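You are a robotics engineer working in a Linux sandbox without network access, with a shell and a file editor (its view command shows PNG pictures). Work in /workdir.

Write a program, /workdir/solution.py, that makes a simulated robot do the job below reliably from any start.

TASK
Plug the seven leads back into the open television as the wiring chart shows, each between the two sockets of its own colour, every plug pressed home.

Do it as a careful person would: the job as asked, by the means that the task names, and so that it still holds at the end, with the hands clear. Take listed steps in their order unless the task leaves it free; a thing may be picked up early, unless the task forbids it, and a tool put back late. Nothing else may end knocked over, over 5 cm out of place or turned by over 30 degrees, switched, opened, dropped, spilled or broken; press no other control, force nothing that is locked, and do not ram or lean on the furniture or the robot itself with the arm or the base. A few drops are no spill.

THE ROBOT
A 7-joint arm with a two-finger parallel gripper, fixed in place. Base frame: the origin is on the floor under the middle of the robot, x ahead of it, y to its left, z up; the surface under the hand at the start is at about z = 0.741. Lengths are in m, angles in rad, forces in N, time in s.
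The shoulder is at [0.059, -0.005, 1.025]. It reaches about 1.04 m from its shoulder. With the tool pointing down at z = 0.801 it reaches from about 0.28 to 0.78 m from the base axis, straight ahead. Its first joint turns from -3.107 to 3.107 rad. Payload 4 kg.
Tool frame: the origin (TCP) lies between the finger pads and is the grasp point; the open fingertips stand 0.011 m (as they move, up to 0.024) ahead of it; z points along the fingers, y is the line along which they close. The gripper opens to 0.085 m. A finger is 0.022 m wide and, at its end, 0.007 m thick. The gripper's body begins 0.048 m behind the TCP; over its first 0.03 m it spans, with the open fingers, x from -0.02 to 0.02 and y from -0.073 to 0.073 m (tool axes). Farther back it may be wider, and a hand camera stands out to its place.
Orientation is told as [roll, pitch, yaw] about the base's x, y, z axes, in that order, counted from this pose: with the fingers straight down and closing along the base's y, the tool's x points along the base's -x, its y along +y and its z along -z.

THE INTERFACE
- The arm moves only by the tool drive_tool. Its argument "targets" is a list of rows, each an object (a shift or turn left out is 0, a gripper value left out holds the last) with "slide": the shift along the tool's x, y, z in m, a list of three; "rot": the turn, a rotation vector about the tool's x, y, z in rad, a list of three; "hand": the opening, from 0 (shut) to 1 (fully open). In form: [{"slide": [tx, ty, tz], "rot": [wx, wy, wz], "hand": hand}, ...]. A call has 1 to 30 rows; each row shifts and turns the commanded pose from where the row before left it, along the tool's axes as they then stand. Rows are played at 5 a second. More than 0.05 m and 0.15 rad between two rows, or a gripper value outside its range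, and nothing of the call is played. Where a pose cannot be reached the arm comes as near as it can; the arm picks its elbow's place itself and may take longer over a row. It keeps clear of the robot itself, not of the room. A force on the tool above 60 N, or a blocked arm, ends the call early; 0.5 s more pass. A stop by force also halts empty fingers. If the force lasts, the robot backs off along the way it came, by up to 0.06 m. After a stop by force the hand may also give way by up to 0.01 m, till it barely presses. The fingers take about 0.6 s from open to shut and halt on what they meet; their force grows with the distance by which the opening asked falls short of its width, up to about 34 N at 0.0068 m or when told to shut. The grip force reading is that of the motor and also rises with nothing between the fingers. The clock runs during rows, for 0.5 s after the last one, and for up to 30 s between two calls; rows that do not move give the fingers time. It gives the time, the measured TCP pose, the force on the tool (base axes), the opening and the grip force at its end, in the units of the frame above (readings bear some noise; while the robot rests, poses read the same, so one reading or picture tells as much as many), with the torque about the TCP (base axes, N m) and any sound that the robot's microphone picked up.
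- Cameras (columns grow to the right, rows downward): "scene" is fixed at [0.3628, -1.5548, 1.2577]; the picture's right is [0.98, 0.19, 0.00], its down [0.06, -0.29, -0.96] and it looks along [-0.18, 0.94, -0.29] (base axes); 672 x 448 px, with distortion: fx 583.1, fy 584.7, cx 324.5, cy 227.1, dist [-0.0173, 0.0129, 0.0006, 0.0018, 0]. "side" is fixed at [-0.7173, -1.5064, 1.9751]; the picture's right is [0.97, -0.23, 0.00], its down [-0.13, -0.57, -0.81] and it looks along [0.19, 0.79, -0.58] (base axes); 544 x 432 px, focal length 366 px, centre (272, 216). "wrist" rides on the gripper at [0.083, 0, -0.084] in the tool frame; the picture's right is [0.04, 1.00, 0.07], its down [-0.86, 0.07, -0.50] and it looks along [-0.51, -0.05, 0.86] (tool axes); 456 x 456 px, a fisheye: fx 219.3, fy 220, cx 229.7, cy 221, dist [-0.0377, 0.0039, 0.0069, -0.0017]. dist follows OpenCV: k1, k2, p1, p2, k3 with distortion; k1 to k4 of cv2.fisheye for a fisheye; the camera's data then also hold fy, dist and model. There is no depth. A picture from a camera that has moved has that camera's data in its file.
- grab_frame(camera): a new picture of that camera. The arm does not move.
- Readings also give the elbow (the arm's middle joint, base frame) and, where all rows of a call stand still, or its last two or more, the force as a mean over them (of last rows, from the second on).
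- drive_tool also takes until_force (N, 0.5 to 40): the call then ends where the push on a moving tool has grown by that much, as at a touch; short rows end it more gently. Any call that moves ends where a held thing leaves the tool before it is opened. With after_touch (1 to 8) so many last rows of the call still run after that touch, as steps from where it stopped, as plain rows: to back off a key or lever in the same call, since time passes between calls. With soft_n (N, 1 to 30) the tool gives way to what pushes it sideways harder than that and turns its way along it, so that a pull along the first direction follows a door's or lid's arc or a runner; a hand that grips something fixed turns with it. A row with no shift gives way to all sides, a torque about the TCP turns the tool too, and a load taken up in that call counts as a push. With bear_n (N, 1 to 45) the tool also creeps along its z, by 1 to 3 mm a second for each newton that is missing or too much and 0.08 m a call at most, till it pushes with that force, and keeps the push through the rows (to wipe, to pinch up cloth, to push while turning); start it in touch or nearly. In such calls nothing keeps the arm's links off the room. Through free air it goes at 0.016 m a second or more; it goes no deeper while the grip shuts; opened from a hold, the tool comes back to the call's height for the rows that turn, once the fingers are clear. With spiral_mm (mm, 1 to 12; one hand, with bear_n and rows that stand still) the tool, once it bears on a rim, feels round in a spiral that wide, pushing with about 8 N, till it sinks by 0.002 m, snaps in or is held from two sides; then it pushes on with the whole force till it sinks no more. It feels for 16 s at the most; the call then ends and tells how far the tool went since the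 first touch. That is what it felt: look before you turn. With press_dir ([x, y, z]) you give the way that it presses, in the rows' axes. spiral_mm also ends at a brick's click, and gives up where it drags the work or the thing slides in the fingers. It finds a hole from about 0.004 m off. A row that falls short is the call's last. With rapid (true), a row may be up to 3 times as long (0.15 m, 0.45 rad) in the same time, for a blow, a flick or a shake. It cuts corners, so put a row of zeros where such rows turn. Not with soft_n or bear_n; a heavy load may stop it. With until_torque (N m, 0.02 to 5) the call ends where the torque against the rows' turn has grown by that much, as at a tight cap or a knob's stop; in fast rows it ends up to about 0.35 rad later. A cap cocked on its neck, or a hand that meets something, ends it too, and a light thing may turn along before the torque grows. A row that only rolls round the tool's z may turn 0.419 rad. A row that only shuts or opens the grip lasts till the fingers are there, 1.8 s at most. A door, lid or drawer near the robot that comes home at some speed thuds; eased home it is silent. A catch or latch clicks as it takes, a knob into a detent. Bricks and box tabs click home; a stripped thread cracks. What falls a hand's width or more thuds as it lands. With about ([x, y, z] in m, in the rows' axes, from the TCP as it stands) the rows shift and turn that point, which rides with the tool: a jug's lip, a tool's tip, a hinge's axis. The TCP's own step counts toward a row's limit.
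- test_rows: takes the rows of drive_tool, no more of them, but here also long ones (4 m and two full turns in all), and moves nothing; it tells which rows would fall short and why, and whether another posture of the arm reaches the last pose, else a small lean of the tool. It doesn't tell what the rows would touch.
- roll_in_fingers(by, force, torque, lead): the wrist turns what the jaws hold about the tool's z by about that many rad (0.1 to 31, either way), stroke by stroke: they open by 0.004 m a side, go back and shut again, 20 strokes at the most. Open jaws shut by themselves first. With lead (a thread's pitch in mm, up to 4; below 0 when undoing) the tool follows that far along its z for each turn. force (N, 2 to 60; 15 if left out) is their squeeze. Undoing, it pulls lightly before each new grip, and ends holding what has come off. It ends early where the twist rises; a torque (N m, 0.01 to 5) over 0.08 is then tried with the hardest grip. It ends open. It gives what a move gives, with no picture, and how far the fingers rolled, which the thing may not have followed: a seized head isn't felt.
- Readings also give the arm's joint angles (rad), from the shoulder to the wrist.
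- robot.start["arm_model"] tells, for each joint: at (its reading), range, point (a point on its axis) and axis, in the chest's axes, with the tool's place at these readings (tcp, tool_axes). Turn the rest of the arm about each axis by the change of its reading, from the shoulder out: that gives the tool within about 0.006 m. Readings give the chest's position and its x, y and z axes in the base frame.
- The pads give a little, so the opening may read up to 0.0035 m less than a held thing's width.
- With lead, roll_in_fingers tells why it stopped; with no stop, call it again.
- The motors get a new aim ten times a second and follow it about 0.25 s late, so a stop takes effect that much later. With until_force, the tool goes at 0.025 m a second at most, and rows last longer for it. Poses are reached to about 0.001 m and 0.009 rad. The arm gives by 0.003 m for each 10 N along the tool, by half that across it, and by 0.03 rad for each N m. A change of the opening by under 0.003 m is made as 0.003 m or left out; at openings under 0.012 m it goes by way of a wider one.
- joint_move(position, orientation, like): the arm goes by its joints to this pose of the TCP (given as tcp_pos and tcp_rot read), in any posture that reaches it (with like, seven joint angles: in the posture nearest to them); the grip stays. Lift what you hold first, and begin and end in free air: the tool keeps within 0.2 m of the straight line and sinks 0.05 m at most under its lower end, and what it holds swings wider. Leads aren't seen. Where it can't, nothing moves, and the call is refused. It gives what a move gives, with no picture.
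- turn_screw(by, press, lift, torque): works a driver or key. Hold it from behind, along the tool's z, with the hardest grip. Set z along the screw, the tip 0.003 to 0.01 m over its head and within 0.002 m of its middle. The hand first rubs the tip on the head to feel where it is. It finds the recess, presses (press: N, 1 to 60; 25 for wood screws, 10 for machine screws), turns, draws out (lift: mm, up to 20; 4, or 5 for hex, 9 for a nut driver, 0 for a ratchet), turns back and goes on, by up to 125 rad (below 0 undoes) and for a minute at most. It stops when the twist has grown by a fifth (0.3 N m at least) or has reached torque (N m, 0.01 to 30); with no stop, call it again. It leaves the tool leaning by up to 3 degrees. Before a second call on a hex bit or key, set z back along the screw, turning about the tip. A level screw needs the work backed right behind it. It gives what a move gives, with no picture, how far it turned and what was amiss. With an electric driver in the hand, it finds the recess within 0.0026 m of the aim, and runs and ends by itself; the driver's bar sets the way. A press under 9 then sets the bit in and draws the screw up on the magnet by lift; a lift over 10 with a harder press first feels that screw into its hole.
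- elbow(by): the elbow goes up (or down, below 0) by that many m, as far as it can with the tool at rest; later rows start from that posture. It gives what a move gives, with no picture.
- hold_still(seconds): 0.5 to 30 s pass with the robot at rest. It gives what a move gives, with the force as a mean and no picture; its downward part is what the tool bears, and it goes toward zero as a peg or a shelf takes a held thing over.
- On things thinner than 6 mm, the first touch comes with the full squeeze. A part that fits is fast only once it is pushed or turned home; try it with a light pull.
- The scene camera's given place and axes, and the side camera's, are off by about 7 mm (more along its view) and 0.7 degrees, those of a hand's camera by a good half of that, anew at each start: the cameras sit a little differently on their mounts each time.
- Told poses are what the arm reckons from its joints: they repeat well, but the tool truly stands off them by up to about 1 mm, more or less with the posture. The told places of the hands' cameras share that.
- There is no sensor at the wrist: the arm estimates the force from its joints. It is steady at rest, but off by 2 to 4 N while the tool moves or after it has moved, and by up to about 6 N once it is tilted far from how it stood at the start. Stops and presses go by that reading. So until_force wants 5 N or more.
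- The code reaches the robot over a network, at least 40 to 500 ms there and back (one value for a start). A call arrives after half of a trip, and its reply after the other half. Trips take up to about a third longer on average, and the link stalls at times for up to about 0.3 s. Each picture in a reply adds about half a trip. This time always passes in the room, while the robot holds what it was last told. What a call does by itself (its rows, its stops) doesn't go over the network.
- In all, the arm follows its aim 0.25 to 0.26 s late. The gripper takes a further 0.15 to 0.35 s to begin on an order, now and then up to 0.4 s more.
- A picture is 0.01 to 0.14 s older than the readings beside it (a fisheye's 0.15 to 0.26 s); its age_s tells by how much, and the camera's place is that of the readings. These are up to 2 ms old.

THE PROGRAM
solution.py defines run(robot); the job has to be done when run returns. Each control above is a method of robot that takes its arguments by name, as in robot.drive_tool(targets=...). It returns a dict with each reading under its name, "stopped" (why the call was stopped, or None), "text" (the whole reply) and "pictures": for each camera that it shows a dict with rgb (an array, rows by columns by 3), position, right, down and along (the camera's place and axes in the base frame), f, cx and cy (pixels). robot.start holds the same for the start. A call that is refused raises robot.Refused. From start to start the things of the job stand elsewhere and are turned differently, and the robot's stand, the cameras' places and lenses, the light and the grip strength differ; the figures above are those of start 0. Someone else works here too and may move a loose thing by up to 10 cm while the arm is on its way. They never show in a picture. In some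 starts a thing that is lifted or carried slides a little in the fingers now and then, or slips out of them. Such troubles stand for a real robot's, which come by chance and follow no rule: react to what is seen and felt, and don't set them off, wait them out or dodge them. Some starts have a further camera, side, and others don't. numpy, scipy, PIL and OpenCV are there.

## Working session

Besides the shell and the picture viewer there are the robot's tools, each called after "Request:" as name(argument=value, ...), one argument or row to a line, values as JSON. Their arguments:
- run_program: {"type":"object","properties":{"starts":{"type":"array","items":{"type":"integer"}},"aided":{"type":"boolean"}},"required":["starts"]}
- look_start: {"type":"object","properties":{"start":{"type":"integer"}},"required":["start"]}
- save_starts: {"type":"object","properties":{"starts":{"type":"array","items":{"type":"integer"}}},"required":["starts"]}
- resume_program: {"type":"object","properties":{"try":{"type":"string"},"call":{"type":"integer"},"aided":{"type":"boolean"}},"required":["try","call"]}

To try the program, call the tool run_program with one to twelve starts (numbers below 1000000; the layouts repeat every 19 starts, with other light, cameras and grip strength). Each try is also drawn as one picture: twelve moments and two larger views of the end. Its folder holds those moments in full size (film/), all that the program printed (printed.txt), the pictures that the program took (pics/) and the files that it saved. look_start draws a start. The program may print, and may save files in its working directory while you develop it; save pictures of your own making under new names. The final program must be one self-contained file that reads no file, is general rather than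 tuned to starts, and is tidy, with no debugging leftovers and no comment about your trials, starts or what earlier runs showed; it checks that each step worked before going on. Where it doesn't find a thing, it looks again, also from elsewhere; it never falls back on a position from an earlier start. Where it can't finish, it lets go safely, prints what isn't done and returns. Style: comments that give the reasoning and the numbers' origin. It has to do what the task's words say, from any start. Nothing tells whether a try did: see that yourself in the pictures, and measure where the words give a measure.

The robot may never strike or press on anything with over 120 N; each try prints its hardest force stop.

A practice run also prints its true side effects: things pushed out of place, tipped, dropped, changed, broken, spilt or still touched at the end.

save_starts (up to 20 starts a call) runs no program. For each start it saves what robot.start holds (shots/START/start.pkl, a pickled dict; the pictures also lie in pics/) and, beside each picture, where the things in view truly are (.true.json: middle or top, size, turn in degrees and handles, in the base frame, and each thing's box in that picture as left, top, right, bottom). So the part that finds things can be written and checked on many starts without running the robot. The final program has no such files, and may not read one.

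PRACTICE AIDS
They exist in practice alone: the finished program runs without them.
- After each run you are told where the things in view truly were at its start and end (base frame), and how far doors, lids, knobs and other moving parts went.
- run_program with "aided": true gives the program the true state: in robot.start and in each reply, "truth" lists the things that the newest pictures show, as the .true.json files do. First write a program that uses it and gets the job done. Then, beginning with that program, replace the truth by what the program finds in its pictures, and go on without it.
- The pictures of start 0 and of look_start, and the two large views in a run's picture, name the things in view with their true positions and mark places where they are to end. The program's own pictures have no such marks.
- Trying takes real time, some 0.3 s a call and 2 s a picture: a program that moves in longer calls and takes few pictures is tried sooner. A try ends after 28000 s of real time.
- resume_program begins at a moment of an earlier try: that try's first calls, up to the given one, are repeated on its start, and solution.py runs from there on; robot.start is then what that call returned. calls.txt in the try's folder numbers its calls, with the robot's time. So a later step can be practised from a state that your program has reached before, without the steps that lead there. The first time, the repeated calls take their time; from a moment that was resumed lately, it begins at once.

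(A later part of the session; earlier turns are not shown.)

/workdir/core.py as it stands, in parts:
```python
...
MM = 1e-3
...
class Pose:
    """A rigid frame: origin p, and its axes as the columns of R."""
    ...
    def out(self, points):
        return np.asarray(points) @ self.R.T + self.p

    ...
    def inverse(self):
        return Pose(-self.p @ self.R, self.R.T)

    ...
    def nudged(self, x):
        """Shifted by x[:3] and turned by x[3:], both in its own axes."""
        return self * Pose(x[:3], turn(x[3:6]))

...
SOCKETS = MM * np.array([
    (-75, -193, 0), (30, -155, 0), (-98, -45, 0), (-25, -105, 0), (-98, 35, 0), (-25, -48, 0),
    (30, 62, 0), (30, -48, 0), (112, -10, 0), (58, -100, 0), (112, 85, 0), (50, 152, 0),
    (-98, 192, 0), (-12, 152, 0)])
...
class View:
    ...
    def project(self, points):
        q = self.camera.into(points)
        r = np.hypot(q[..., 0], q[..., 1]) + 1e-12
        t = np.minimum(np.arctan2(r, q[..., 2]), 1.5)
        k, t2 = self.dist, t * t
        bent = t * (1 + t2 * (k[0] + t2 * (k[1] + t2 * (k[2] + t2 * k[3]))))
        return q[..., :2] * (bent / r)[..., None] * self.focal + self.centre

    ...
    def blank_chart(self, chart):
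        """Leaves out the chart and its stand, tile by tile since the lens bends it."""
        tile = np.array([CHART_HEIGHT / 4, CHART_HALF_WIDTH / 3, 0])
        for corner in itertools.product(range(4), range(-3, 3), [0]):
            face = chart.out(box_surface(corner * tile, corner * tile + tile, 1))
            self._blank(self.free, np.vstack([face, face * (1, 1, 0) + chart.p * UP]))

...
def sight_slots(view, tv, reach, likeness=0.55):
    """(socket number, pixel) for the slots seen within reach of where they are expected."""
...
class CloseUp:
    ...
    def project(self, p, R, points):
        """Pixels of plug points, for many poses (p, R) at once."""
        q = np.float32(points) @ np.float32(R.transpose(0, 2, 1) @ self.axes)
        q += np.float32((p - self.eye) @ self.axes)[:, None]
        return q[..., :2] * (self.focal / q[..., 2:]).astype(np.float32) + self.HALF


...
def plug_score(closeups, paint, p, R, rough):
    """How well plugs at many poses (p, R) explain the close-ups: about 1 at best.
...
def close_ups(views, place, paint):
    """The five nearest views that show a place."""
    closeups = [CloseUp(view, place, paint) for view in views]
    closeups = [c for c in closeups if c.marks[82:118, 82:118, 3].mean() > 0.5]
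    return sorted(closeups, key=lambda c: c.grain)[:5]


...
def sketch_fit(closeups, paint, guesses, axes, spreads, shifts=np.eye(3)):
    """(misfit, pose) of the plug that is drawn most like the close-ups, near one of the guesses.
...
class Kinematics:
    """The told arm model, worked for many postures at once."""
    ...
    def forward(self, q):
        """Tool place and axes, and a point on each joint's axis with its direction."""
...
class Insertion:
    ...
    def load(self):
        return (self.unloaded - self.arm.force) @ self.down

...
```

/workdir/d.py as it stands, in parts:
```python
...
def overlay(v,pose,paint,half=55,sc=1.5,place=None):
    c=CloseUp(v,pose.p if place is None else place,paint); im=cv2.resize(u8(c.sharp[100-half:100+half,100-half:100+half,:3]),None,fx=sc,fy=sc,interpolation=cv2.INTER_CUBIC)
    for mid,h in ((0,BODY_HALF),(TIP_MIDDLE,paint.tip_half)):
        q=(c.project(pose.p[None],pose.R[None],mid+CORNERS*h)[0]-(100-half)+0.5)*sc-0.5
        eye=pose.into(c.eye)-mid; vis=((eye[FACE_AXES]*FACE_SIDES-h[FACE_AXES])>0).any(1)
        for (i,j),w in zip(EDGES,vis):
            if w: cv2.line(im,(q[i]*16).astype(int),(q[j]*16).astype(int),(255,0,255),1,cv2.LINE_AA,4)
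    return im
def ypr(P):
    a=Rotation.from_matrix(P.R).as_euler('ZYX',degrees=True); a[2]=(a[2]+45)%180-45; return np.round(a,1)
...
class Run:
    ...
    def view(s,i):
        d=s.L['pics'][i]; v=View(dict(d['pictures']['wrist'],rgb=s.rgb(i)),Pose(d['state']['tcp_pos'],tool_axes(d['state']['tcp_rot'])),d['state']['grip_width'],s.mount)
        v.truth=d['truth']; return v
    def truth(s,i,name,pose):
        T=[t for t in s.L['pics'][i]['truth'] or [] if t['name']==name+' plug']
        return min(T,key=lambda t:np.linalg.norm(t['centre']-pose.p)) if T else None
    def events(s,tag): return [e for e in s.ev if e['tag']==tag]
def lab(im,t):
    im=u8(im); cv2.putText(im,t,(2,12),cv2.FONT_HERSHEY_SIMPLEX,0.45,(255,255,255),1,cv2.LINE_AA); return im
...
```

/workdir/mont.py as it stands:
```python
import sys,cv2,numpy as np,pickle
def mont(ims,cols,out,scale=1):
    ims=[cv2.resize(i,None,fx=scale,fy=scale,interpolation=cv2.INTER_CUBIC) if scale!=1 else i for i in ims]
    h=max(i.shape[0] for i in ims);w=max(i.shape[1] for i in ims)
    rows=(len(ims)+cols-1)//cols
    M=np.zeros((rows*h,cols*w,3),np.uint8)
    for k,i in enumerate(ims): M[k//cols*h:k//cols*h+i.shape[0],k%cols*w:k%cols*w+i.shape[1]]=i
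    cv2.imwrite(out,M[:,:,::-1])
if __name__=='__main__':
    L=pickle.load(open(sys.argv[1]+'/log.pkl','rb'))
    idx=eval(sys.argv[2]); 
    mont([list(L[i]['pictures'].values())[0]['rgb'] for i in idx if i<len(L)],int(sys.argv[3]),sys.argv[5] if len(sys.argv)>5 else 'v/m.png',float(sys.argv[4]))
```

View /workdir/v/m.png

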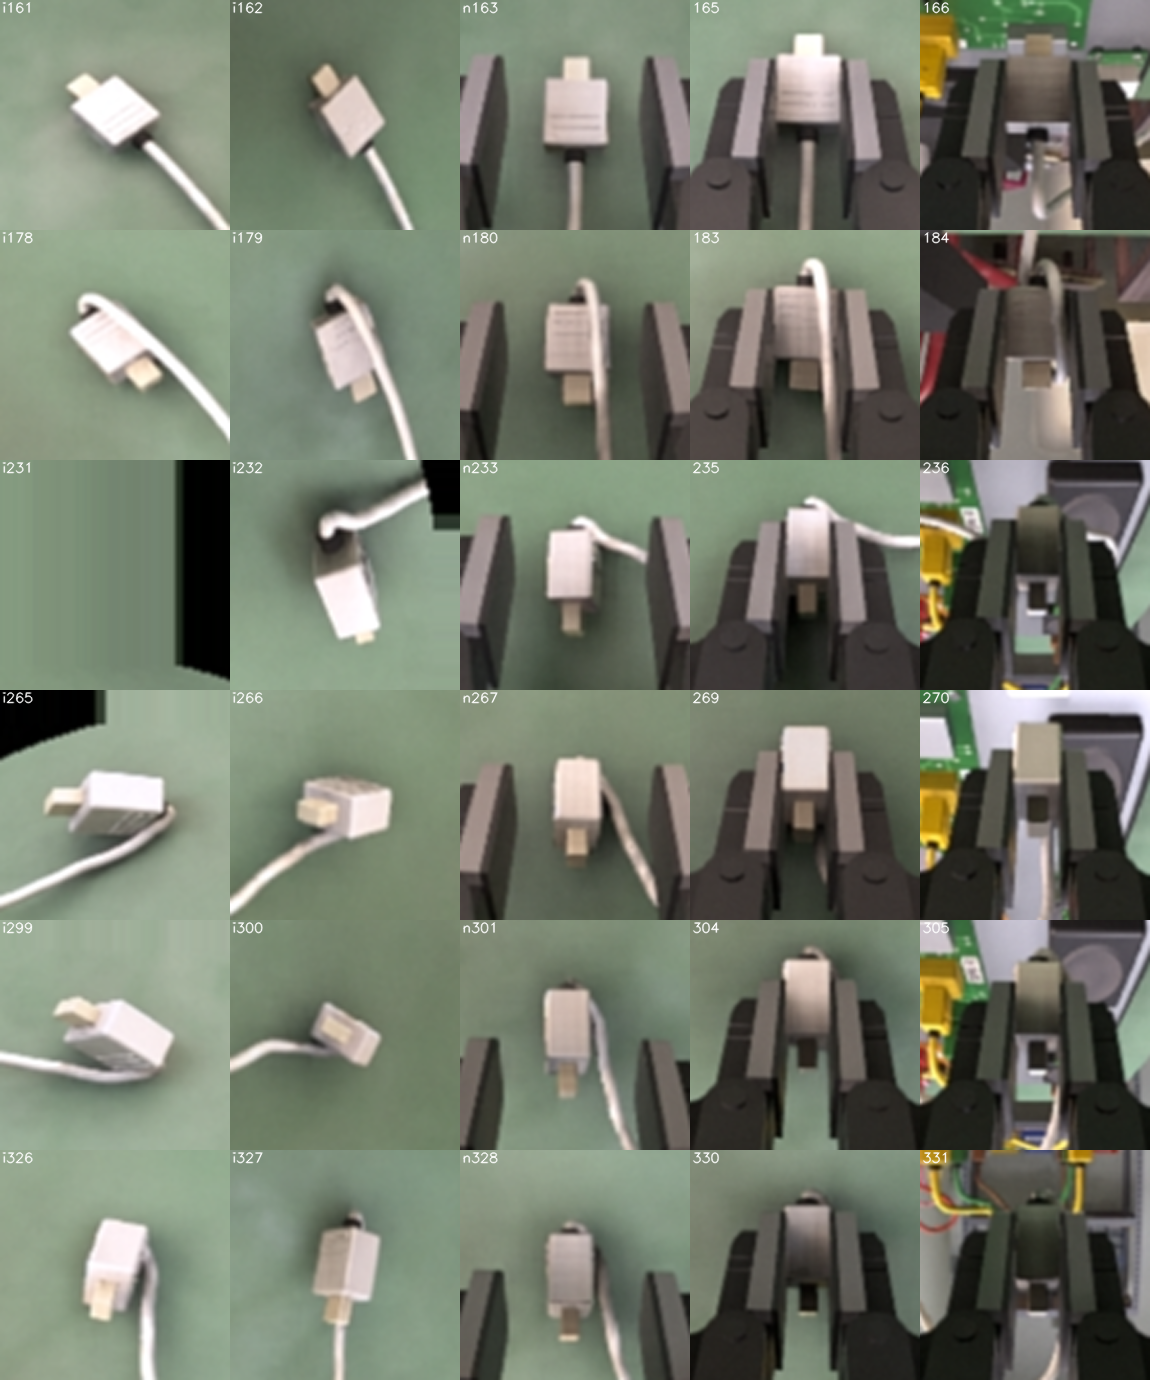

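```bash
cd /workdir; sed -n 1,470p src/p3_plugs.py
```

```text
# ---------------------------------------------------------------------------
# Finding plugs
# ---------------------------------------------------------------------------

def colour_of(a_tint):
    return np.exp(a_tint @ np.array([[0.707, -0.707, 0], [0.408, 0.408, -0.816], [1, 1, 1]])) - 12


def shades(a_tint, gains, sheens=(0,)):
    """The tints that a paint takes in more or less light and with more or less sheen."""
    rgb = colour_of(a_tint)
    return tint([np.clip(gain * (rgb + sheen * rgb.min()), 0, 255)
                 for gain in gains for sheen in sheens])


def tint_distance(tints, samples):
    """Distance to the nearest sample; brightness counts a quarter."""
    scale = np.float32([1, 1, 0.25])
    a, b = tints * scale, samples * scale
    squares = (a * a).sum(-1)[..., None] - 2 * a @ b.T + (b * b).sum(-1)
    return np.sqrt(np.maximum(squares.min(-1), 1e-6))


class Paint:
    """Tells how much pixels look like one lead, by tables over all colours."""

    LEVELS = 64

    def __init__(self, name, tints, bench):
        every = tint((np.indices([self.LEVELS] * 3).reshape(3, -1).T + 0.5) * 256 / self.LEVELS)
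        lit, any_light = np.geomspace(0.6, 1.4, 5), np.geomspace(0.2, 1.4, 10)

        def distance(colour, gains):
            sheens = (0,) if colour == 'white' else (-0.6, -0.4, -0.2, 0, 0.3)
            return tint_distance(every, shades(tints[colour], gains, sheens))

        def likeness(own, rival):
            return np.exp(-0.5 * (own / 0.16) ** 2) / (1 + ((own + 0.01) / (rival + 0.01)) ** 3)

        greys = np.geomspace(0.03, 0.2 if name == 'white' else 1.3, 12)
        room = tint_distance(every, np.vstack([shades(bench, np.geomspace(0.3, 2, 10)),
                                               shades(tints['white'], greys)]))
        others = np.min([distance(colour, lit) for colour in tints if colour != name], 0)
        self.any_face = likeness(distance(name, any_light), np.minimum(room, others + 0.08))
        self.lit_face = likeness(distance(name, lit), np.minimum(room, others))
        metal = shades(tints['white'] + (0.03, 0.06, 0), np.geomspace(0.55, 1.5, 6))
        self.metal = np.exp(-0.5 * (tint_distance(every, metal) / 0.1) ** 2)
        self.rgb, self.length = colour_of(tints[name]), CORD_LENGTHS[name]
        self.tip_half = MM * np.array([4, 6 if name in ('red', 'blue', 'brown') else 4, 2.5])

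    def index(self, rgb):
        r, g, b = np.moveaxis((rgb * (self.LEVELS / 256)).astype(int), -1, 0)
        return (r * self.LEVELS + g) * self.LEVELS + b


def unlike(rgb, background):
    """0 where a colour is that of its background, toward 1 where it stands out."""
    squares = (((tint(rgb) - tint(background)) * np.float32([1, 1, 0.35])) ** 2).sum(-1)
    return squares ** 2 / (squares ** 2 + 0.075 ** 4)


def plug_candidates(views, paint, tv, around, reach, taken):
    """Places near 'around' where several views agree on a plug-sized patch of the paint."""
    step, spots = 3 * MM, []
    grid = plane_grid(reach[0], reach[1], step) + tv.into(around) * (1, 1, 0)
    ground = cv2.dilate(ground_height(grid, tv), np.ones((3, 3)))
    for lift in (8 * MM, 18 * MM, 28 * MM):
        points = tv.out(grid + (ground + lift)[..., None] * UP)
        total, weights = np.zeros(ground.shape), 1e-6
        for view in views:
            pixels = view.project(points)
            like = paint.lit_face[paint.index(look_up(view.rgb, pixels))]
            like *= look_up(view.striking, pixels)
            distance = np.linalg.norm(points - view.camera.p, axis=-1)
            weight = look_up(view.free, pixels) * (0.4 / np.maximum(distance, 0.25)) ** 4
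            total, weights = total + weight * np.sqrt(like), weights + weight
        like = (total / (weights + 0.2)) ** 2
        # A plug fills 12 mm square; a cord is too thin for that and a board too wide.
        patch = cv2.blur(like, (5, 5))
        patch -= 0.7 * cv2.dilate(patch, cv2.circle(np.zeros((19, 19), np.uint8), (9, 9), 9, 1))
        for place in taken:
            patch[np.linalg.norm(points - place, axis=-1) < 0.02] = 0
        peaks = (patch == cv2.dilate(patch, np.ones((7, 7)))) & (patch > 0.1)
        spots += zip(patch[peaks], points[peaks])
    kept = []
    for _, place in sorted(spots, key=lambda spot: -spot[0]):
        if all(np.linalg.norm((place - other)[:2]) > 0.022 for other in kept):
            kept.append(place)
    return kept


class CloseUp:
    """The surroundings of a point, cut from a view as a pinhole picture of 0.5 mm a pixel."""

    HALF, PIXEL = 100, 0.5 * MM

    def __init__(self, view, point, paint):
        self.eye, along = view.camera.p, unit(point - view.camera.p)
        right = unit(np.cross(view.camera.R[:, 1], along))
        self.axes = np.array([right, np.cross(along, right), along]).T
        distance = np.linalg.norm(point - self.eye)
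        self.focal = distance / self.PIXEL
        self.grain = distance / view.focal[0]
        grid = plane_grid(*[self.HALF * self.PIXEL] * 2, self.PIXEL).transpose(1, 0, 2)
        pixels = view.project(Pose(point, self.axes).out(grid))
        rgb = look_up(view.rgb, pixels)
        index = paint.index(rgb)
        free = look_up(view.free, pixels)
        painted = paint.any_face[index]
        if free.max() > 0.5:
            painted *= unlike(rgb, np.median(rgb[free > 0.5], 0))
        self.sharp = np.float32(np.dstack([rgb, painted]))
        self.soft = cv2.GaussianBlur(self.sharp, (0, 0), 2)
        self.sharp = cv2.GaussianBlur(self.sharp, (0, 0), 0.8)
        black = np.clip(1.6 - rgb.max(-1) / 80, 0, 1)
        self.marks = cv2.GaussianBlur(
            np.float32(np.dstack([painted, paint.metal[index], black, free])), (0, 0), 1.2)

    def project(self, p, R, points):
        """Pixels of plug points, for many poses (p, R) at once."""
        q = np.float32(points) @ np.float32(R.transpose(0, 2, 1) @ self.axes)
        q += np.float32((p - self.eye) @ self.axes)[:, None]
        return q[..., :2] * (self.focal / q[..., 2:]).astype(np.float32) + self.HALF


CORNERS = np.array(list(itertools.product((-1, 1), repeat=3)))
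EDGES = np.array([(i, j) for i in range(8) for j in range(i)
                  if (CORNERS[i] != CORNERS[j]).sum() == 1])
# The two faces that meet in each edge, as the axis of each face and its side of the box.
FACE_AXES = np.array([np.flatnonzero(CORNERS[i] == CORNERS[j]) for i, j in EDGES])
FACE_SIDES = np.take_along_axis(CORNERS[EDGES[:, 0]], FACE_AXES, 1)
TIP_MIDDLE = np.array([BODY_HALF[0] + TIP_LENGTH / 2, 0, 0])
PLUG_HULL = np.vstack([CORNERS * BODY_HALF, TIP_MIDDLE + CORNERS[4:] * (4, 5, 2.5) * MM])


def box_edges(close, p, R, middle, half, image, reach, count):
    """Looks to both sides of a box's edges, at 'count' places on each.

    Returns the picture inside and outside, and how much each edge counts as a part of the
    outline and as a fold between two faces in sight (its length in mm, or nothing).
    """
    corners = close.project(p, R, middle + CORNERS * half)
    a, b = corners[:, EDGES[:, 0]], corners[:, EDGES[:, 1]]
    length = np.linalg.norm(b - a, axis=-1) + 1e-6
    normal = (b - a)[..., ::-1] * np.float32([1, -1]) / length[..., None]
    normal *= np.sign((normal * (a - corners.mean(1)[:, None])).sum(-1))[..., None]
    shares = np.float32((np.arange(count) + 0.7) / (count + 0.4))[:, None]
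    on = a[:, :, None] + (b - a)[:, :, None] * shares
    across = np.float32(reach / close.PIXEL) * normal[:, :, None]
    inside, outside = (look_up(image, side.reshape(len(p), -1, 2)).reshape(*on.shape[:3], -1)
                       for side in (on - across, on + across))
    eye = np.einsum('hi,hij->hj', close.eye - p, R) - middle
    facing = (eye[:, FACE_AXES] * FACE_SIDES - half[FACE_AXES])
    widths = facing / np.linalg.norm(eye, axis=1)[:, None, None] * 2 * half[FACE_AXES[:, ::-1]]
    length *= look_up(close.marks, (a + b) / 2)[..., 3] * (close.PIXEL / MM)
    outline = length * ((widths > 0).sum(-1) == 1)
    fold = length * np.clip(widths.min(-1) / reach - 1, 0, 1)
    return inside, outside, outline, fold


def behind_body(close, p, R, points):
    """Which of these plug points the plug's own body hides."""
    rays = np.einsum('hi,hij->hj', close.eye - p, R)[:, None] - points + 1e-9
    first, second = (-BODY_HALF - points) / rays, (BODY_HALF - points) / rays
    enter, leave = np.minimum(first, second).max(-1), np.maximum(first, second).min(-1)
    return (enter < leave) & (leave > 0)


def contrast(difference):
    """0 to 1, half way at a step of 35 grey levels."""
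    size = np.sqrt(np.einsum('...c,...c', difference[..., :3], difference[..., :3]))
    return size / (size + 35)


def plug_score(closeups, paint, p, R, rough):
    """How well plugs at many poses (p, R) explain the close-ups: about 1 at best.

    It rewards paint inside the outline and not outside, contrast along the outline and the
    folds, metal at the tip, black at the boot and paint again on the cord.
    """
    tip_points = TIP_MIDDLE + CORNERS * paint.tip_half * 0.55
    tip_edges = TIP_MIDDLE + CORNERS[EDGES].mean(1) * paint.tip_half + (0.1 * MM, 0, 0)
    tail = MM * np.array([(-x, 0, 0) for x in (12, 17, 21, 25)])
    points = np.vstack([CORNERS * BODY_HALF * 0.55, tip_points, tail])
    total, weights = 0, 0.05
    for close in closeups:
        image, reach = (close.soft, 2.2 * MM) if rough else (close.sharp, 1.2 * close.grain)
        inside, outside, outline, fold = box_edges(
            close, p, R, 0, BODY_HALF, image, reach, 3 if rough else 5)
        step = inside - outside
        score = (outline * (contrast(step) * (0.4 + 0.6 * inside[..., 3]) + 0.4 * step[..., 3]
                            - 0.25).mean(-1)).sum(-1)
        painted = np.minimum(inside[..., 3], outside[..., 3]).mean(-1)
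        score += (fold * (contrast(step.mean(2)) * (0.4 + 0.6 * painted) - 0.15)).sum(-1)
        inside, outside, outline, _ = box_edges(
            close, p, R, TIP_MIDDLE, paint.tip_half, image, reach, 2)
        outline *= ~behind_body(close, p, R, tip_edges)
        score += (outline * (contrast(inside - outside).mean(-1) - 0.35)).sum(-1)
        marks = look_up(close.marks, close.project(p, R, points))
        shown = marks[..., 3].copy()
        shown[:, 8:] *= ~behind_body(close, p, R, points[8:])
        for part, mark, worth in ((slice(0, 8), 0, 30), (slice(8, 16), 1, 20),
                                  (slice(16, 17), 2, 6), (slice(17, 20), 0, 12)):
            score += worth * (shown[:, part] * (marks[:, part, mark] - 0.4)).mean(1)
        total += score
        weights += close.marks[70:130, 70:130, 3].mean()
    return total / weights / 110


def climb(score, starts, spreads, rounds):
    """Improves poses by random steps that shrink as they close in.

    'spreads' holds the first steps' sizes along and about a plug's own axes.
    Returns (score, pose) for each start, the best first.
    """
    random, tries, kept = np.random.default_rng(0), 72, 12
    n = len(starts)
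    p, R = np.array([s.p for s in starts]), np.array([s.R for s in starts])
    cover = np.tile(np.eye(6), (n, 1, 1))
    rank = np.log(kept + 0.5) - np.log(np.arange(1, kept + 1))
    rank /= rank.sum()

    def moved(steps):
        x = steps * spreads
        spin = turn(x[..., 3:].reshape(-1, 3)).reshape(n, -1, 3, 3)
        return ((p[:, None] + x[..., :3] @ R.transpose(0, 2, 1)).reshape(-1, 3),
                (R[:, None] @ spin).reshape(-1, 3, 3))

    for _ in range(rounds):
        steps = random.normal(size=(n, tries, 6)) @ np.linalg.cholesky(cover).transpose(0, 2, 1)
        order = np.argsort(-score(*moved(steps)).reshape(n, tries))[:, :kept]
        best = np.take_along_axis(steps, order[..., None], 1)
        cover = 0.4 * cover + 0.6 * np.einsum('k,nki,nkj->nij', rank, best, best)
        p, R = moved((rank @ best)[:, None])
    return sorted(zip(score(p, R), map(Pose, p, R)), key=lambda found: -found[0])


def plug_turn(R1, R2):
    """The angle between two plugs; half a turn about its axis leaves a plug the same."""
    cosines = (R1 * R2).sum(0)
    return np.arccos(np.clip((cosines[0] + abs(cosines[1] + cosines[2]) - 1) / 2, -1, 1))


def close_ups(views, place, paint):
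    """The five nearest views that show a place."""
    closeups = [CloseUp(view, place, paint) for view in views]
    closeups = [c for c in closeups if c.marks[82:118, 82:118, 3].mean() > 0.5]
    return sorted(closeups, key=lambda c: c.grain)[:5]


def oddness(tv, place, anchors=(), length=CORD_LENGTH):
    """A function that tells how unlikely it is that a plug near a place has the poses (p, R).

    It cannot sink into what it lies on, it seldom hangs over it or points up, and its cord,
    which leaves each plug straight for 15 mm, has to reach the socket that anchors it.
    """
    cell, centre = 2 * MM, tv.into(place)
    ground = np.float32(ground_height(centre + plane_grid(0.06, 0.06, cell), tv))
    ground = cv2.erode(ground, np.ones((3, 3)))

    def odd(p, R):
        points = tv.into(PLUG_HULL @ R.transpose(0, 2, 1) + p[:, None])
        under = look_up(ground, np.clip((points - centre)[..., 1::-1] / cell + 30, 0, 60))
        air = (points[..., 2] - under).min(1) / MM
        cost = 0.02 * np.maximum(-air - 1.5, 0) + 0.004 * np.clip(air - 1.5, 0, 10)
        for anchor in anchors:
            span = np.linalg.norm(p - 0.029 * R[..., 0] - (anchor + 0.039 * UP), axis=-1)
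            cost += 20 * np.maximum(span + 0.03 - length, 0)
        return cost + 0.3 * np.maximum(R[:, 2, 0] - 0.1, 0)

    return odd


def outline_fit(closeups, paint, odd, place, guess=None):
    """(score, pose) of the plug at about this place, however it lies, or near a guess."""
    def score(p, R, rough=False):
        return plug_score(closeups, paint, p, R, rough) - odd(p, R)

    if guess is None:
        angles = list(itertools.product(range(0, 360, 20), (0, 25, 50, 70), (0, 45, 90, 135)))
        R = Rotation.from_euler('ZYX', angles, degrees=True).as_matrix()
        shifts = MM * np.array([(0, 0, 0), (0, 0, -5), (4, 0, -2), (-4, 0, -2), (0, 4, -2),
                                (0, -4, -2)])
        scores = np.array([score(np.tile(place + s, (len(R), 1)), R, True) for s in shifts])
        starts = []
        for k in np.argsort(-scores.max(0))[:60]:
            if all(plug_turn(R[k], start.R) > 0.6 for start in starts):
                starts.append(Pose(place + shifts[scores[:, k].argmax()], R[k]))
    else:
        starts = [guess] * 2
    rough = climb(lambda p, R: score(p, R, True), starts[:6], [2.5 * MM] * 3 + [0.18] * 3, 8)
    return climb(score, [pose for _, pose in rough[:3]], [0.8 * MM] * 3 + [0.08] * 3, 14)[0]


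# The corners of a box's faces, in order round each, by axis and side.
QUADS = np.array([[np.flatnonzero(CORNERS[:, axis] == side) for side in (-1, 1)]
                  for axis in range(3)])[..., [0, 1, 3, 2]]


class Sketch:
    """Compares a close-up, pixel by pixel, with a drawn plug near the given poses.

    Each face is drawn in one shade, which is fitted, since the light is not known. The ground
    behind the plug is filled in from around it.
    """

    def __init__(self, close, paint, poses):
        self.close = close
        self.parts = [(TIP_MIDDLE, paint.tip_half), (np.zeros(3), BODY_HALF),
                      MM * np.array([(-12, 0, 0), (2, 3, 3)]),            # boot
                      MM * np.array([(-17, 0, 0), (3, 1.7, 1.7)])]        # the cord's straight end
        self.step = max(close.grain, 0.7 * MM) / close.PIXEL
        outlines = close.project(np.array([q.p for q in poses]), np.array([q.R for q in poses]),
                                 MM * np.vstack([CORNERS * (11, 9, 6), CORNERS * (19, 6, 3)]))
        self.origin = outlines.min((0, 1)) - 7 * self.step
        outlines = np.round((outlines - self.origin) / self.step).astype(np.int32)
        self.grid = np.float32(np.indices(outlines.max((0, 1)) + 8).T)
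        pixels = np.ascontiguousarray(self.origin + self.grid * self.step)
        self.rgb = cv2.GaussianBlur(look_up(close.sharp, pixels), (0, 0), 0.5)[..., :3]
        painted, _, black, free = np.moveaxis(look_up(close.marks, pixels), -1, 0)
        free, covered = np.float32(free > 0.9), np.zeros(free.shape, np.float32)
        for outline in outlines.reshape(-1, 8, 2):
            cv2.fillConvexPoly(covered, cv2.convexHull(outline), 1)
        # The television's black parts count as ground even right by the plug, or else they
        # would pass for its shaded faces.
        black = cv2.erode(np.float32((black > 0.9) & (painted < 0.2)), np.ones((3, 3)))
        around = np.maximum(1 - cv2.dilate(covered, np.ones((5, 5))), 30 * black)
        around = free * around * (1.02 - painted) + 1e-6
        sums = np.dstack([self.rgb * around[..., None], around])
        sums = cv2.GaussianBlur(sums, (0, 0), 1.5) + 0.01 * cv2.GaussianBlur(sums, (0, 0), 6)
        self.ground = sums[..., :3] / sums[..., 3:]
        free = cv2.erode(free, np.ones((2, 2)), anchor=(0, 0))
        self.used = (free * cv2.dilate(covered, np.ones((9, 9))))[:-1, :-1] > 0
        self.unexplained = (self._features(self.rgb - self.ground) ** 2).sum()
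        # A face may be much lighter or darker than expected, but its hue is off by little.
        metal, body = np.full(3, 170.0), 0.7 * paint.rgb
        self.shades = np.float32([metal] * 3 + [body] * 3 + [0.2 * metal, body])
        self.stiffness = 12 * block_diag(*[
            np.linalg.cholesky(np.linalg.inv(0.4 * np.outer(s, s) + 200 * (np.eye(3) + 1))).T
            for s in self.shades])

    def _features(self, image):
        """Steps between neighbours, which soft shadows hardly change, and a little of the level."""
        at = image[:-1, :-1][self.used]
        return np.vstack([at / 4, image[1:, :-1][self.used] - at, image[:-1, 1:][self.used] - at])

    def _faces(self, pose, middle, half, blur):
        """How much of each pixel the three near faces of a box cover."""
        corners = self.close.project(pose.p[None], pose.R[None], middle + CORNERS * half)[0]
        eye = pose.into(self.close.eye) - middle
        quads = ((corners - self.origin) / self.step)[QUADS[np.arange(3), (eye > 0).astype(int)]]
        normals = unit((np.roll(quads, -1, 1) - quads)[..., ::-1] * (1, -1))
        normals *= np.sign((normals * (quads.mean(1)[:, None] - quads)).sum(-1))[..., None]
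        inside = self.grid @ np.float32(normals.reshape(12, 2).T)
        inside -= np.float32((normals * quads).sum(-1).ravel())
        s = np.tanh(inside * np.float32(0.8 / blur))
        return (np.maximum(s[..., 0::4] + s[..., 2::4], 0) * np.float32((np.abs(eye) > half) / 4)
                * np.maximum(s[..., 1::4] + s[..., 3::4], 0))

    def misfit(self, pose, blur):
        layers = [self._faces(pose, middle, half, blur) for middle, half in self.parts]
        layers[2:] = [layer.sum(-1, keepdims=True) for layer in layers[2:]]
        left = np.float32(1)
        for layer in layers if pose.into(self.close.eye)[0] > 0 else layers[::-1]:     # near to far
            total = layer.sum(-1, keepdims=True)
            layer *= np.minimum(left / (total + 1e-6), 1)
            left = np.maximum(left - total, 0)
        A = self._features(np.dstack(layers))
        b = self._features(self.rgb - left * self.ground) - A @ self.shades
        change = np.linalg.solve(np.kron(A.T @ A, np.eye(3)) + self.stiffness.T @ self.stiffness,
                                 (A.T @ b).ravel())
        return np.append(b - A @ np.float32(change.reshape(-1, 3)), self.stiffness @ change)


def descend(misfit, steps):
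    """Gauss-Newton from zero, with slopes taken over the given steps. Returns (cost, x)."""
    x = np.zeros(len(steps))
    errors = misfit(x)
    for _ in range(12):
        J = np.array([misfit(x + step) - errors for step in np.diag(steps)])
        move = -np.linalg.solve(J @ J.T * (1 + 0.01 * np.eye(len(x))), J @ errors)
        move *= steps / max(1, np.abs(move).max() / 12)
        better, at = min(((misfit(x + k * move), x + k * move) for k in (1, 2.2)),
                         key=lambda tried: tried[0] @ tried[0])
        if better @ better > 0.999 * (errors @ errors):
            break
        errors, x = better, at
    return errors @ errors, x


def sketch_fit(closeups, paint, guesses, axes, spreads, shifts=np.eye(3)):
    """(misfit, pose) of the plug that is drawn most like the close-ups, near one of the guesses.

    The misfit is the share of the pictures' contrast that stays unexplained. 'spreads' tells how
    far off a guess may well be, along and about the given axes.
    """
    sketches = [Sketch(close, paint, guesses) for close in closeups]
    scale = np.sqrt(sum(sketch.unexplained for sketch in sketches) + 1)

    def moved(guess, x):
        return Pose(guess.p + shifts @ x[:3], turn(axes @ x[3:6]) @ guess.R)

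    def misfit(guess, x):
        pose, blur = moved(guess, x), np.exp(x[6])
        return np.concatenate([sketch.misfit(pose, blur) / scale for sketch in sketches]
                              + [0.06 * x / (*spreads, 0.5)])

    found = []
    for guess in guesses:
        cost, x = descend(functools.partial(misfit, guess),
                          np.array([0.1 * MM] * 3 + [0.01] * 3 + [0.03]))
        found.append((cost, moved(guess, x)))
    return min(found, key=lambda f: f[0])


def fit_plug(views, paint, odd, place):
    """(merit, pose) of the plug at about this place: its outline's score less its misfit."""
    closeups = close_ups(views, place, paint)
    if len(closeups) < 2:
        return -1.0, Pose(place, np.eye(3))
    score, pose = outline_fit(closeups, paint, odd, place)
    if score < 0.3:
        return -1.0, pose
    # The outline tells least well how a plug is rolled and pitched and which end is which.
    angles = [(0, 0, roll) for roll in (0, 45, 90, 135)] + [(0, 35, 0), (0, 35, 90), (180, 0, 0)]
    level = turn(azimuth(pose.R[:, 0]) * UP)
    guesses = [pose] + [Pose(pose.p, R) for R in
                        level @ Rotation.from_euler('ZYX', angles, degrees=True).as_matrix()
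                        if odd(pose.p[None], R[None]) < 0.2]
    loosely = [0.01] * 3 + [1.0] * 3
    _, pose = sketch_fit(closeups, paint, guesses, np.eye(3), loosely)
    misfit, pose = sketch_fit(closeups, paint, [pose], np.eye(3), loosely)
    DBG('   fit', len(closeups), score, misfit, pose.p * 1e3)
    return score - misfit, pose


def refit(view, closeup, paint, guesses, axes, spreads):
    """As sketch_fit, from one view. That tells next to nothing of depth, so of all shifts
    that look alike only the likeliest is allowed: the one square to the ray, in units of spread.
    """
    ray = unit((guesses[0].p - view.camera.p) @ axes / spreads[:3])
    shifts = axes * spreads[:3] @ (np.eye(3) - np.outer(ray, ray)) / spreads[:3]
    return sketch_fit([closeup], paint, guesses, axes, spreads, shifts)


def track_plug(view, paint, tv, guess):
    """(misfit, pose) of a plug that may have slid or rolled a little on the ground."""
    closeup = CloseUp(view, guess.p, paint)
    _, rough = outline_fit([closeup], paint, oddness(tv, guess.p), guess.p, guess)
    # Seen along its axis, a plug that slides looks like one that is pressed down. As the hand is
    # then over the cord and may well bear on it, the height is left more free.
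    from_behind = unit(guess.p - view.camera.p) @ guess.R[:, 0] > 0.7
    spreads = np.array([5 * MM, 5 * MM, (2.5 if from_behind else 1) * MM, 0.08, 0.08, 0.2])
    ray = unit((rough.p - view.camera.p) / spreads[:3])
    slid = rough.p + ray * spreads[:3] * (ray @ ((guess.p - rough.p) / spreads[:3]))
    return refit(view, closeup, paint, [guess, Pose(slid, guess.R), Pose(slid, rough.R)],
                 np.eye(3), spreads)


def closing_axis(held):
    """Which of a held plug's axes the pads close along."""
    return np.argmax(np.abs(held.R[1]))


def squared_up(held, closing, swivel=0):
    """A plug's pose in the tool frame once the pads have centred it and turned it flat.

    Pinched by its rear half, it may still point toward one pad by the angle 'swivel'.
    """
    across = held.R[:, closing] * np.copysign(1, held.R[1, closing])
```

```bash
cd /workdir; export OMP_NUM_THREADS=1 OPENBLAS_NUM_THREADS=1; cat > t71.py <<'E'
"""Misfit of each inspected plug against its end-for-end twin."""
from d import *
import core
core.DBG=lambda *a:None
rows=[]
for name in sys.argv[2:]:
    r=Run(name)
    for e in r.events('inspect'):
        if not e['found']: continue
        P=e['found'][0]; vs=[r.view(i) for i in range(e['pic']-e['n']+1,e['pic']+1)]
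        for v in vs: v.blank_chart(r.chart)
        paint=r.paint(e['name']); cl=close_ups(vs,P.p,paint)
        if len(cl)<2: continue
        F=P.nudged([0,0,0,0,0,np.pi]); lo=[0.01]*3+[1.0]*3
        a,A=sketch_fit(cl,paint,[P],np.eye(3),lo); b,B=sketch_fit(cl,paint,[F],np.eye(3),lo)
        s=plug_score(cl,paint,np.array([A.p,B.p]),np.array([A.R,B.R]),False)
        t=r.truth(e['pic'],e['name'],P)
        rows.append((name,e['pic'],e['name'],len(cl),a,b,*s,ypr(P)[1]))
pickle.dump(rows,open(sys.argv[1],'wb'))
E
(timeout 560 python3 t71.py v/flip1.pkl 035_start139 035_start138 035_start131 035_start112 035_start120 035_start118 035_start142 035_start143 035_start144 035_start146 > v/flip1.txt 2>&1 &) ; cat > t72.py <<'E'
"""Do joint offsets explain where the slots are seen?"""
from d import *
import core
core.DBG=lambda *a:None
r=Run(sys.argv[1]); N=int(sys.argv[2]); K=Kinematics(r.L['start']); tv=r.tv
taken={}
for e in r.ev:
    if e['tag']=='press': taken.setdefault(int(np.linalg.norm(tv.out(SOCKETS)-e['home'].p,axis=1).argmin()),e['pic'])
D=[]
for i in range(1,N):
    v=r.view(i); s=[(k,p) for k,p in sight_slots(v,tv,10*MM,0.75) if taken.get(k,999)>i]
    if len(s)>=3: D.append((i,v,np.array(r.L['pics'][i]['state']['joint angles']),s))
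print(len(D),'views')
def fk(q): p,R=K.forward(q[None])[:2]; return Pose(p[0],R[0])
def errs(x,D,model):
    S=tv.nudged(x[6:12]).out(SOCKETS); out=[]
    for i,v,q,s in D:
        v.camera=model(q,x[12:])*v.told.nudged(x[:6]); out.append(v.project(S[[k for k,_ in s]])-[p for _,p in s])
    return out
M={'none':(0,lambda q,d:Pose((0,0,0),np.eye(3))),'offsets':(7,lambda q,d:fk(q+d)*fk(q).inverse()),
   'gain':(14,lambda q,d:fk(q+d[:7]+d[7:]*q)*fk(q).inverse()),
   'sin':(21,lambda q,d:fk(q+d[:7]+d[7:14]*np.sin(q)+d[14:]*np.cos(q))*fk(q).inverse())}
if __name__=='__main__':
  for nm,(n,model) in M.items():
    f=least_squares(lambda x:np.concatenate([np.concatenate(errs(x,D,model)).ravel(),10*x[:6],10*x[12:]]),np.r_[r.mount,np.zeros(6+n)],loss='cauchy',f_scale=0.5,x_scale=MM,max_nfev=15)
    E=errs(f.x,D,model); print(nm,np.median(np.abs(np.concatenate(E))).round(3),np.percentile([np.median(np.abs(e)) for e in E],[50,90,100]).round(2),(f.x*1e3).round(1))
E
python3 t72.py 035_start138 200; python3 t72.py 035_start139 160
```

```text
97 views
none 0.416 [0.5  1.56 5.02] [ 4.   3.8  2.9  1.5 -3.2 -2.8 -0.   1.   0.4 -1.1 -3.   2.2]
offsets 0.099 [0.11 0.21 0.52] [ 4.5  1.7  4.5 -3.9 -6.   0.8  1.1  2.1 -1.   0.5 -5.7  4.6 -0.  -4.1 -0.4  3.8 -2.1 -6.2  7.8]
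gain 0.094 [0.1  0.22 0.49] [ 5.   1.8  4.5 -4.  -9.2  6.   1.   2.1 -1.   0.3 -5.4  4.6 -0.  -4.5 -0.5  2.9 -2.  -6.1 13.7  0.1  1.1  0.   0.5 -0.   0.1 -0.1]
sin 0.09 [0.1  0.2  0.48] [ 5.   1.8  4.5 -4.  -9.7  6.6  0.9  2.  -1.1  0.3 -5.1  4.5 -0.  -4.3 -0.3  3.6 -1.9 -6.1 14.4  0.3  1.5  0.2  0.  -0.1  0.3 -0.2  0.   0.  -0.2 -0.7 -0.1 -0.1 -0. ]
58 views
none 0.096 [0.1  0.22 0.5 ] [ 2.1 -1.6  5.5 -4.3  4.6 -5.6 -0.1 -0.   0.2  0.5 -0.7  0.2]
offsets 0.091 [0.1  0.21 0.44] [ 2.9 -1.6  5.5 -4.4 -0.1  3.3  0.  -0.1  0.3  0.5 -0.7  0.2  0.  -0.1 -0.1 -0.2  0.1  0.2  9.9]
gain 0.087 [0.09 0.23 0.42] [ 2.9 -1.5  5.4 -4.2  0.3  2.4 -0.  -0.1  0.4  0.7 -0.5 -0.1  0.  -0.2 -0.  -1.1  0.2  0.2  8.8  0.1  0.8  0.1  0.3  0.1  0.3 -0.1]
sin 0.088 [0.1  0.2  0.46] [ 2.9 -1.5  5.5 -4.2  0.2  1.9 -0.1  0.   0.2  0.5 -0.5  0.3  0.   0.9  0.  -0.   0.2  0.3  8.2 -0.1  0.3  0.2 -0.2 -0.   0.1 -0.2  0.4 -1.  -0.1 -0.2  0.1 -0.5  0.2]
```

```bash
cd /workdir; export OMP_NUM_THREADS=1 OPENBLAS_NUM_THREADS=1; cat t52.py; cat src/wrap.py; sleep 200; cat v/flip1.txt; ls -la v/flip1.pkl
```

```text
"""Final state of white and yellow plugs: crops with the outline of a fully seated plug."""
from d import *
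import json,core
core.DBG=lambda *a:None
def jv(run,idx):
    F=sorted(glob.glob(f'runs/{run}/pics/*_wrist.png'),key=lambda f:int(os.path.basename(f).split('_')[0])); out=[]
    def cam(f):
        j=json.load(open(f[:-3]+'json')); return j,Pose(j['position'],np.array([j[k] for k in ('right','down','along')]).T)
    j,C=cam(F[0]); M=C.inverse()*Pose(C.p-TOOL_AT_ZERO@(0.083,0,-0.084),TOOL_AT_ZERO)
    for i in idx:
        j,C=cam(F[i]); out.append(View(dict(j,rgb=cv2.imread(F[i])[...,::-1]),C*M,0.034 if i else 0.085,np.zeros(6)))
    return out
if __name__=='__main__':
    rows=[];tops=[]
    for d in sorted(glob.glob(f'runs/{sys.argv[1]}_*')):
        run=os.path.basename(d); V=jv(run,range(8)); tv,m=calibrate(V[2:],find_tv(V[:2],NOMINAL_HEIGHT)); w=socket_colours(V[2:],tv)
        E=jv(run,range(-7,0))
        for v in E: v.camera=v.told.nudged(m)
        ov=min(E,key=lambda v:v.tool.gap(V[2].tool)[1]+v.tool.gap(V[2].tool)[0]); sh=tv_shift(V[2],tv,ov,tv); tv=tv*sh
        print(run,'tv moved',(sh.p*1e3).round(1),np.degrees(rotvec(sh.R)[2]).round(2),'open slots',[k for v in E for k,_ in sight_slots(v,tv,2*MM,0.75)])
        g=plane_grid(0.17,0.25,0.00125)[::-1,::-1]; tops.append(lab(ov.sample(tv.out(g+0.01*UP))[0],run))
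        row=[]
        for n in ('white','yellow'):
            for k in w[n][0]:
                P=seat(tv,k,0); c=[v for v in E if v.sample(P.p[None,None])[1].all()]
                c.sort(key=lambda v:-np.hypot(*(v.camera.p-P.p)[:2])/np.linalg.norm(v.camera.p-P.p)**2)
                for v in c[:2]:
                    z=unit(P.p-v.camera.p); x=unit(np.cross(z,UP)); y=np.cross(z,x); s=0.0004
                    G=plane_grid(0.026,0.026,s); im=u8(v.sample(P.p+G[...,:1]*y+G[...,1:2]*x)[0])
                    q=P.out(CORNERS*BODY_HALF)-v.camera.p; q=q/(q@z)[:,None]*np.linalg.norm(P.p-v.camera.p); q=np.stack([q@x,q@y],1)/s+65
                    for p in q: cv2.circle(im,(p*16).astype(int),16,(255,0,255),-1,cv2.LINE_AA,4)
                    row.append(im)
        rows.append(lab(np.hstack(row),run[9:]))
    cv2.imwrite('v/m.png',np.vstack(rows)[...,::-1])
    while len(tops)%3: tops.append(tops[0]*0)
    cv2.imwrite('v/n.png',np.vstack([np.hstack(tops[i:i+3]) for i in range(0,len(tops),3)])[...,::-1])

import pickle, time, traceback
_LOG = {'pics': [], 'events': [], 'calls': []}
_LAST = {}
def _plain(x):
    if isinstance(x, Pose): return ('Pose', x.p, x.R)
    if isinstance(x, (list, tuple)): return [_plain(y) for y in x]
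    if isinstance(x, dict): return {k: _plain(v) for k, v in x.items()}
    return x
def DBGS(tag, **k):
    _LOG['events'].append(dict(tag=tag, pic=len(_LOG['pics']) - 1, call=len(_LOG['calls']), **_plain(k)))
def DBGN():
    return f"pic {len(_LOG['pics'])} call {len(_LOG['calls'])} real {time.time() - _LAST['t0']:.0f} cpu {time.process_time():.0f}"
def DBGypr(P):
    a = Rotation.from_matrix(P.R).as_euler('ZYX', degrees=True); a[2] = (a[2] + 45) % 180 - 45
    return np.round(a).astype(int)
def DBGP(p, tv):
    if p is None: return print('   plan none')
    g = p.grasp; k = p.route.keywords; end = p.home * g.held.inverse()
    DBG('   plan', p.cost, 'plug', (tv.into(g.plug.p)[:2] * 1e3).round().astype(int), 'GROUND' if p.socket is None else 'socket', (tv.into(p.home.p)[:2] * 1e3).round().astype(int), 'w', round(g.width * 1e3), 'slant', round(np.degrees(np.arctan2(g.held.R[0, 0], g.held.R[2, 0]))), 'g', g.cost, 'tail', g.tail, 'lean', (-end.R[:, 2] @ tv.R)[:2].round(1), 'lying', p.lying and (tv.into(p.lying.p)[:2] * 1e3).round().astype(int), 'yaw', k['yaw'], 'orbit', k.get('orbit'))
    DBGS('plan', plug=g.plug, tool=g.tool, held=g.held, home=p.home, socket=p.socket, lying=p.lying, width=g.width)
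def DBGT(name, pose):
    T = [t for t in _LAST.get('truth') or [] if t['name'] == name + ' plug']
    if not T: return ''
    c = pose.out((0.004, 0, 0)); t = min(T, key=lambda t: np.linalg.norm(t['centre'] - c))
    return f"TRUE-est {np.round((t['centre'] - c) @ pose.R * 1e3, 1)} tilt {t.get('tilt')}"
class _Spy:
    def __init__(s, r):
        s.r = r; s.start = r.start; s.Refused = r.Refused; s.state = r.start
    def __getattr__(s, n):
        def f(**k):
            _LOG['calls'].append([n, {a: (len(b) if a == 'targets' else b) for a, b in k.items()}])
            out = getattr(s.r, n)(**k)
            if 'tcp_pos' in out: s.state = out
            _LOG['calls'][-1].append({a: b for a, b in out.items() if a not in ('pictures', 'truth', 'text', 'chest axes', 'chest position')})
            if n == 'grab_frame':
                _LAST['truth'] = out.get('truth')
                _LOG['pics'].append(dict(pictures={c: {a: b for a, b in p.items() if a != 'rgb'} for c, p in out['pictures'].items()}, call=len(_LOG['calls']), truth=out.get('truth'), state={a: s.state[a] for a in ('tcp_pos', 'tcp_rot', 'grip_width', 'joint angles', 'time_s')}))
            return out
        return f
_run = run
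def run(robot):
    _LAST['t0'] = time.time()
    _LOG['start'] = {k: v for k, v in robot.start.items() if k != 'pictures'}
    try:
        _run(_Spy(robot))
    except Exception:
        print(traceback.format_exc())
    print('END', DBGN())
    pickle.dump(_LOG, open('log.pkl', 'wb'))
    if len(_LOG['calls']) > 150: print(' ' * 2500 + '.')
-rw-r--r-- 1 agent agent 25074 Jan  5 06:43 v/flip1.pkl
```

```bash
cd /workdir; export OMP_NUM_THREADS=1 OPENBLAS_NUM_THREADS=1; (timeout 570 python3 t71.py v/flip2.pkl $(cd runs; ls -d 027_* 030_* 033_*) > v/flip2.txt 2>&1 &) ; cat > t73.py <<'E'
from d import *
R=sum((pickle.load(open(f,'rb')) for f in sys.argv[2:]),[]); R.sort(key=lambda x:x[5]-x[4]); print(len(R),np.percentile([x[5]-x[4] for x in R],[0,2,5,10,25,50,75]).round(3))
ims=[]; runs={}
for x in R[:int(sys.argv[1])]:
    print(x[0],x[1],x[2],x[3],np.round(x[4:],2))
    r=runs.setdefault(x[0],None) or Run(x[0]); runs[x[0]]=r
    e=[e for e in r.events('inspect') if e['pic']==x[1]][0]; P=e['found'][0]
    row=[overlay(r.view(i),P,r.paint(x[2]),50,1.4) for i in range(x[1]-2,x[1]+1)]
    ims.append(lab(np.hstack(row),'%s %d %.2f'%(x[0][9:],x[1],x[5]-x[4])))
mont(ims,3,'v/m.png',1)
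E
python3 t73.py 24 v/flip1.pkl
```

```text
238 [-0.15  -0.064  0.007  0.044  0.107  0.157  0.219]
035_start139 173 white 2 [ 0.3   0.15  0.53  0.46 -2.9 ]
035_start139 179 white 3 [ 0.49  0.39  0.3   0.45 16.9 ]
035_start139 232 white 2 [ 0.46  0.36  0.42  0.42 -0.2 ]
035_start139 327 white 3 [ 0.29  0.21  0.34  0.48 31.9 ]
035_start139 266 white 3 [ 0.33  0.25  0.35  0.47 29.6 ]
035_start139 337 white 2 [ 0.38  0.32  0.25  0.37 31.2 ]
035_start139 300 white 3 [ 0.33  0.27  0.33  0.49 38.8 ]
035_start139 292 white 3 [ 0.45  0.4   0.29  0.42 49.5 ]
035_start138 500 green 2 [  0.35   0.34   0.38   0.17 -12.3 ]
035_start143 84 green 3 [ 0.41  0.4   0.4   0.25 -0.3 ]
035_start139 170 white 2 [ 0.38  0.38  0.25  0.19 42.7 ]
035_start138 658 red 3 [0.18 0.19 0.62 0.44 1.  ]
035_start139 206 white 2 [ 0.49  0.5   0.09  0.16 29.9 ]
035_start143 47 green 3 [0.23 0.24 0.4  0.23 4.4 ]
035_start143 61 green 3 [ 0.25  0.26  0.65  0.45 10.3 ]
035_start120 104 red 3 [ 0.31  0.34  0.22  0.11 29.3 ]
035_start118 119 brown 3 [ 0.46  0.48  0.65  0.32 38.8 ]
035_start138 61 green 2 [  0.28   0.31   0.48   0.24 -22.9 ]
035_start138 44 green 3 [ 0.49  0.52  0.4   0.19 25.  ]
035_start138 686 green 2 [ 0.18  0.21  0.43  0.28 40.9 ]
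035_start138 716 green 2 [ 0.51  0.54  0.21  0.09 -9.3 ]
035_start131 141 red 3 [ 0.44  0.47  0.35  0.26 72.7 ]
035_start138 101 green 3 [  0.4    0.43   0.25   0.26 -11.9 ]
035_start120 182 brown 3 [ 0.39  0.43  0.57  0.47 61.7 ]
```

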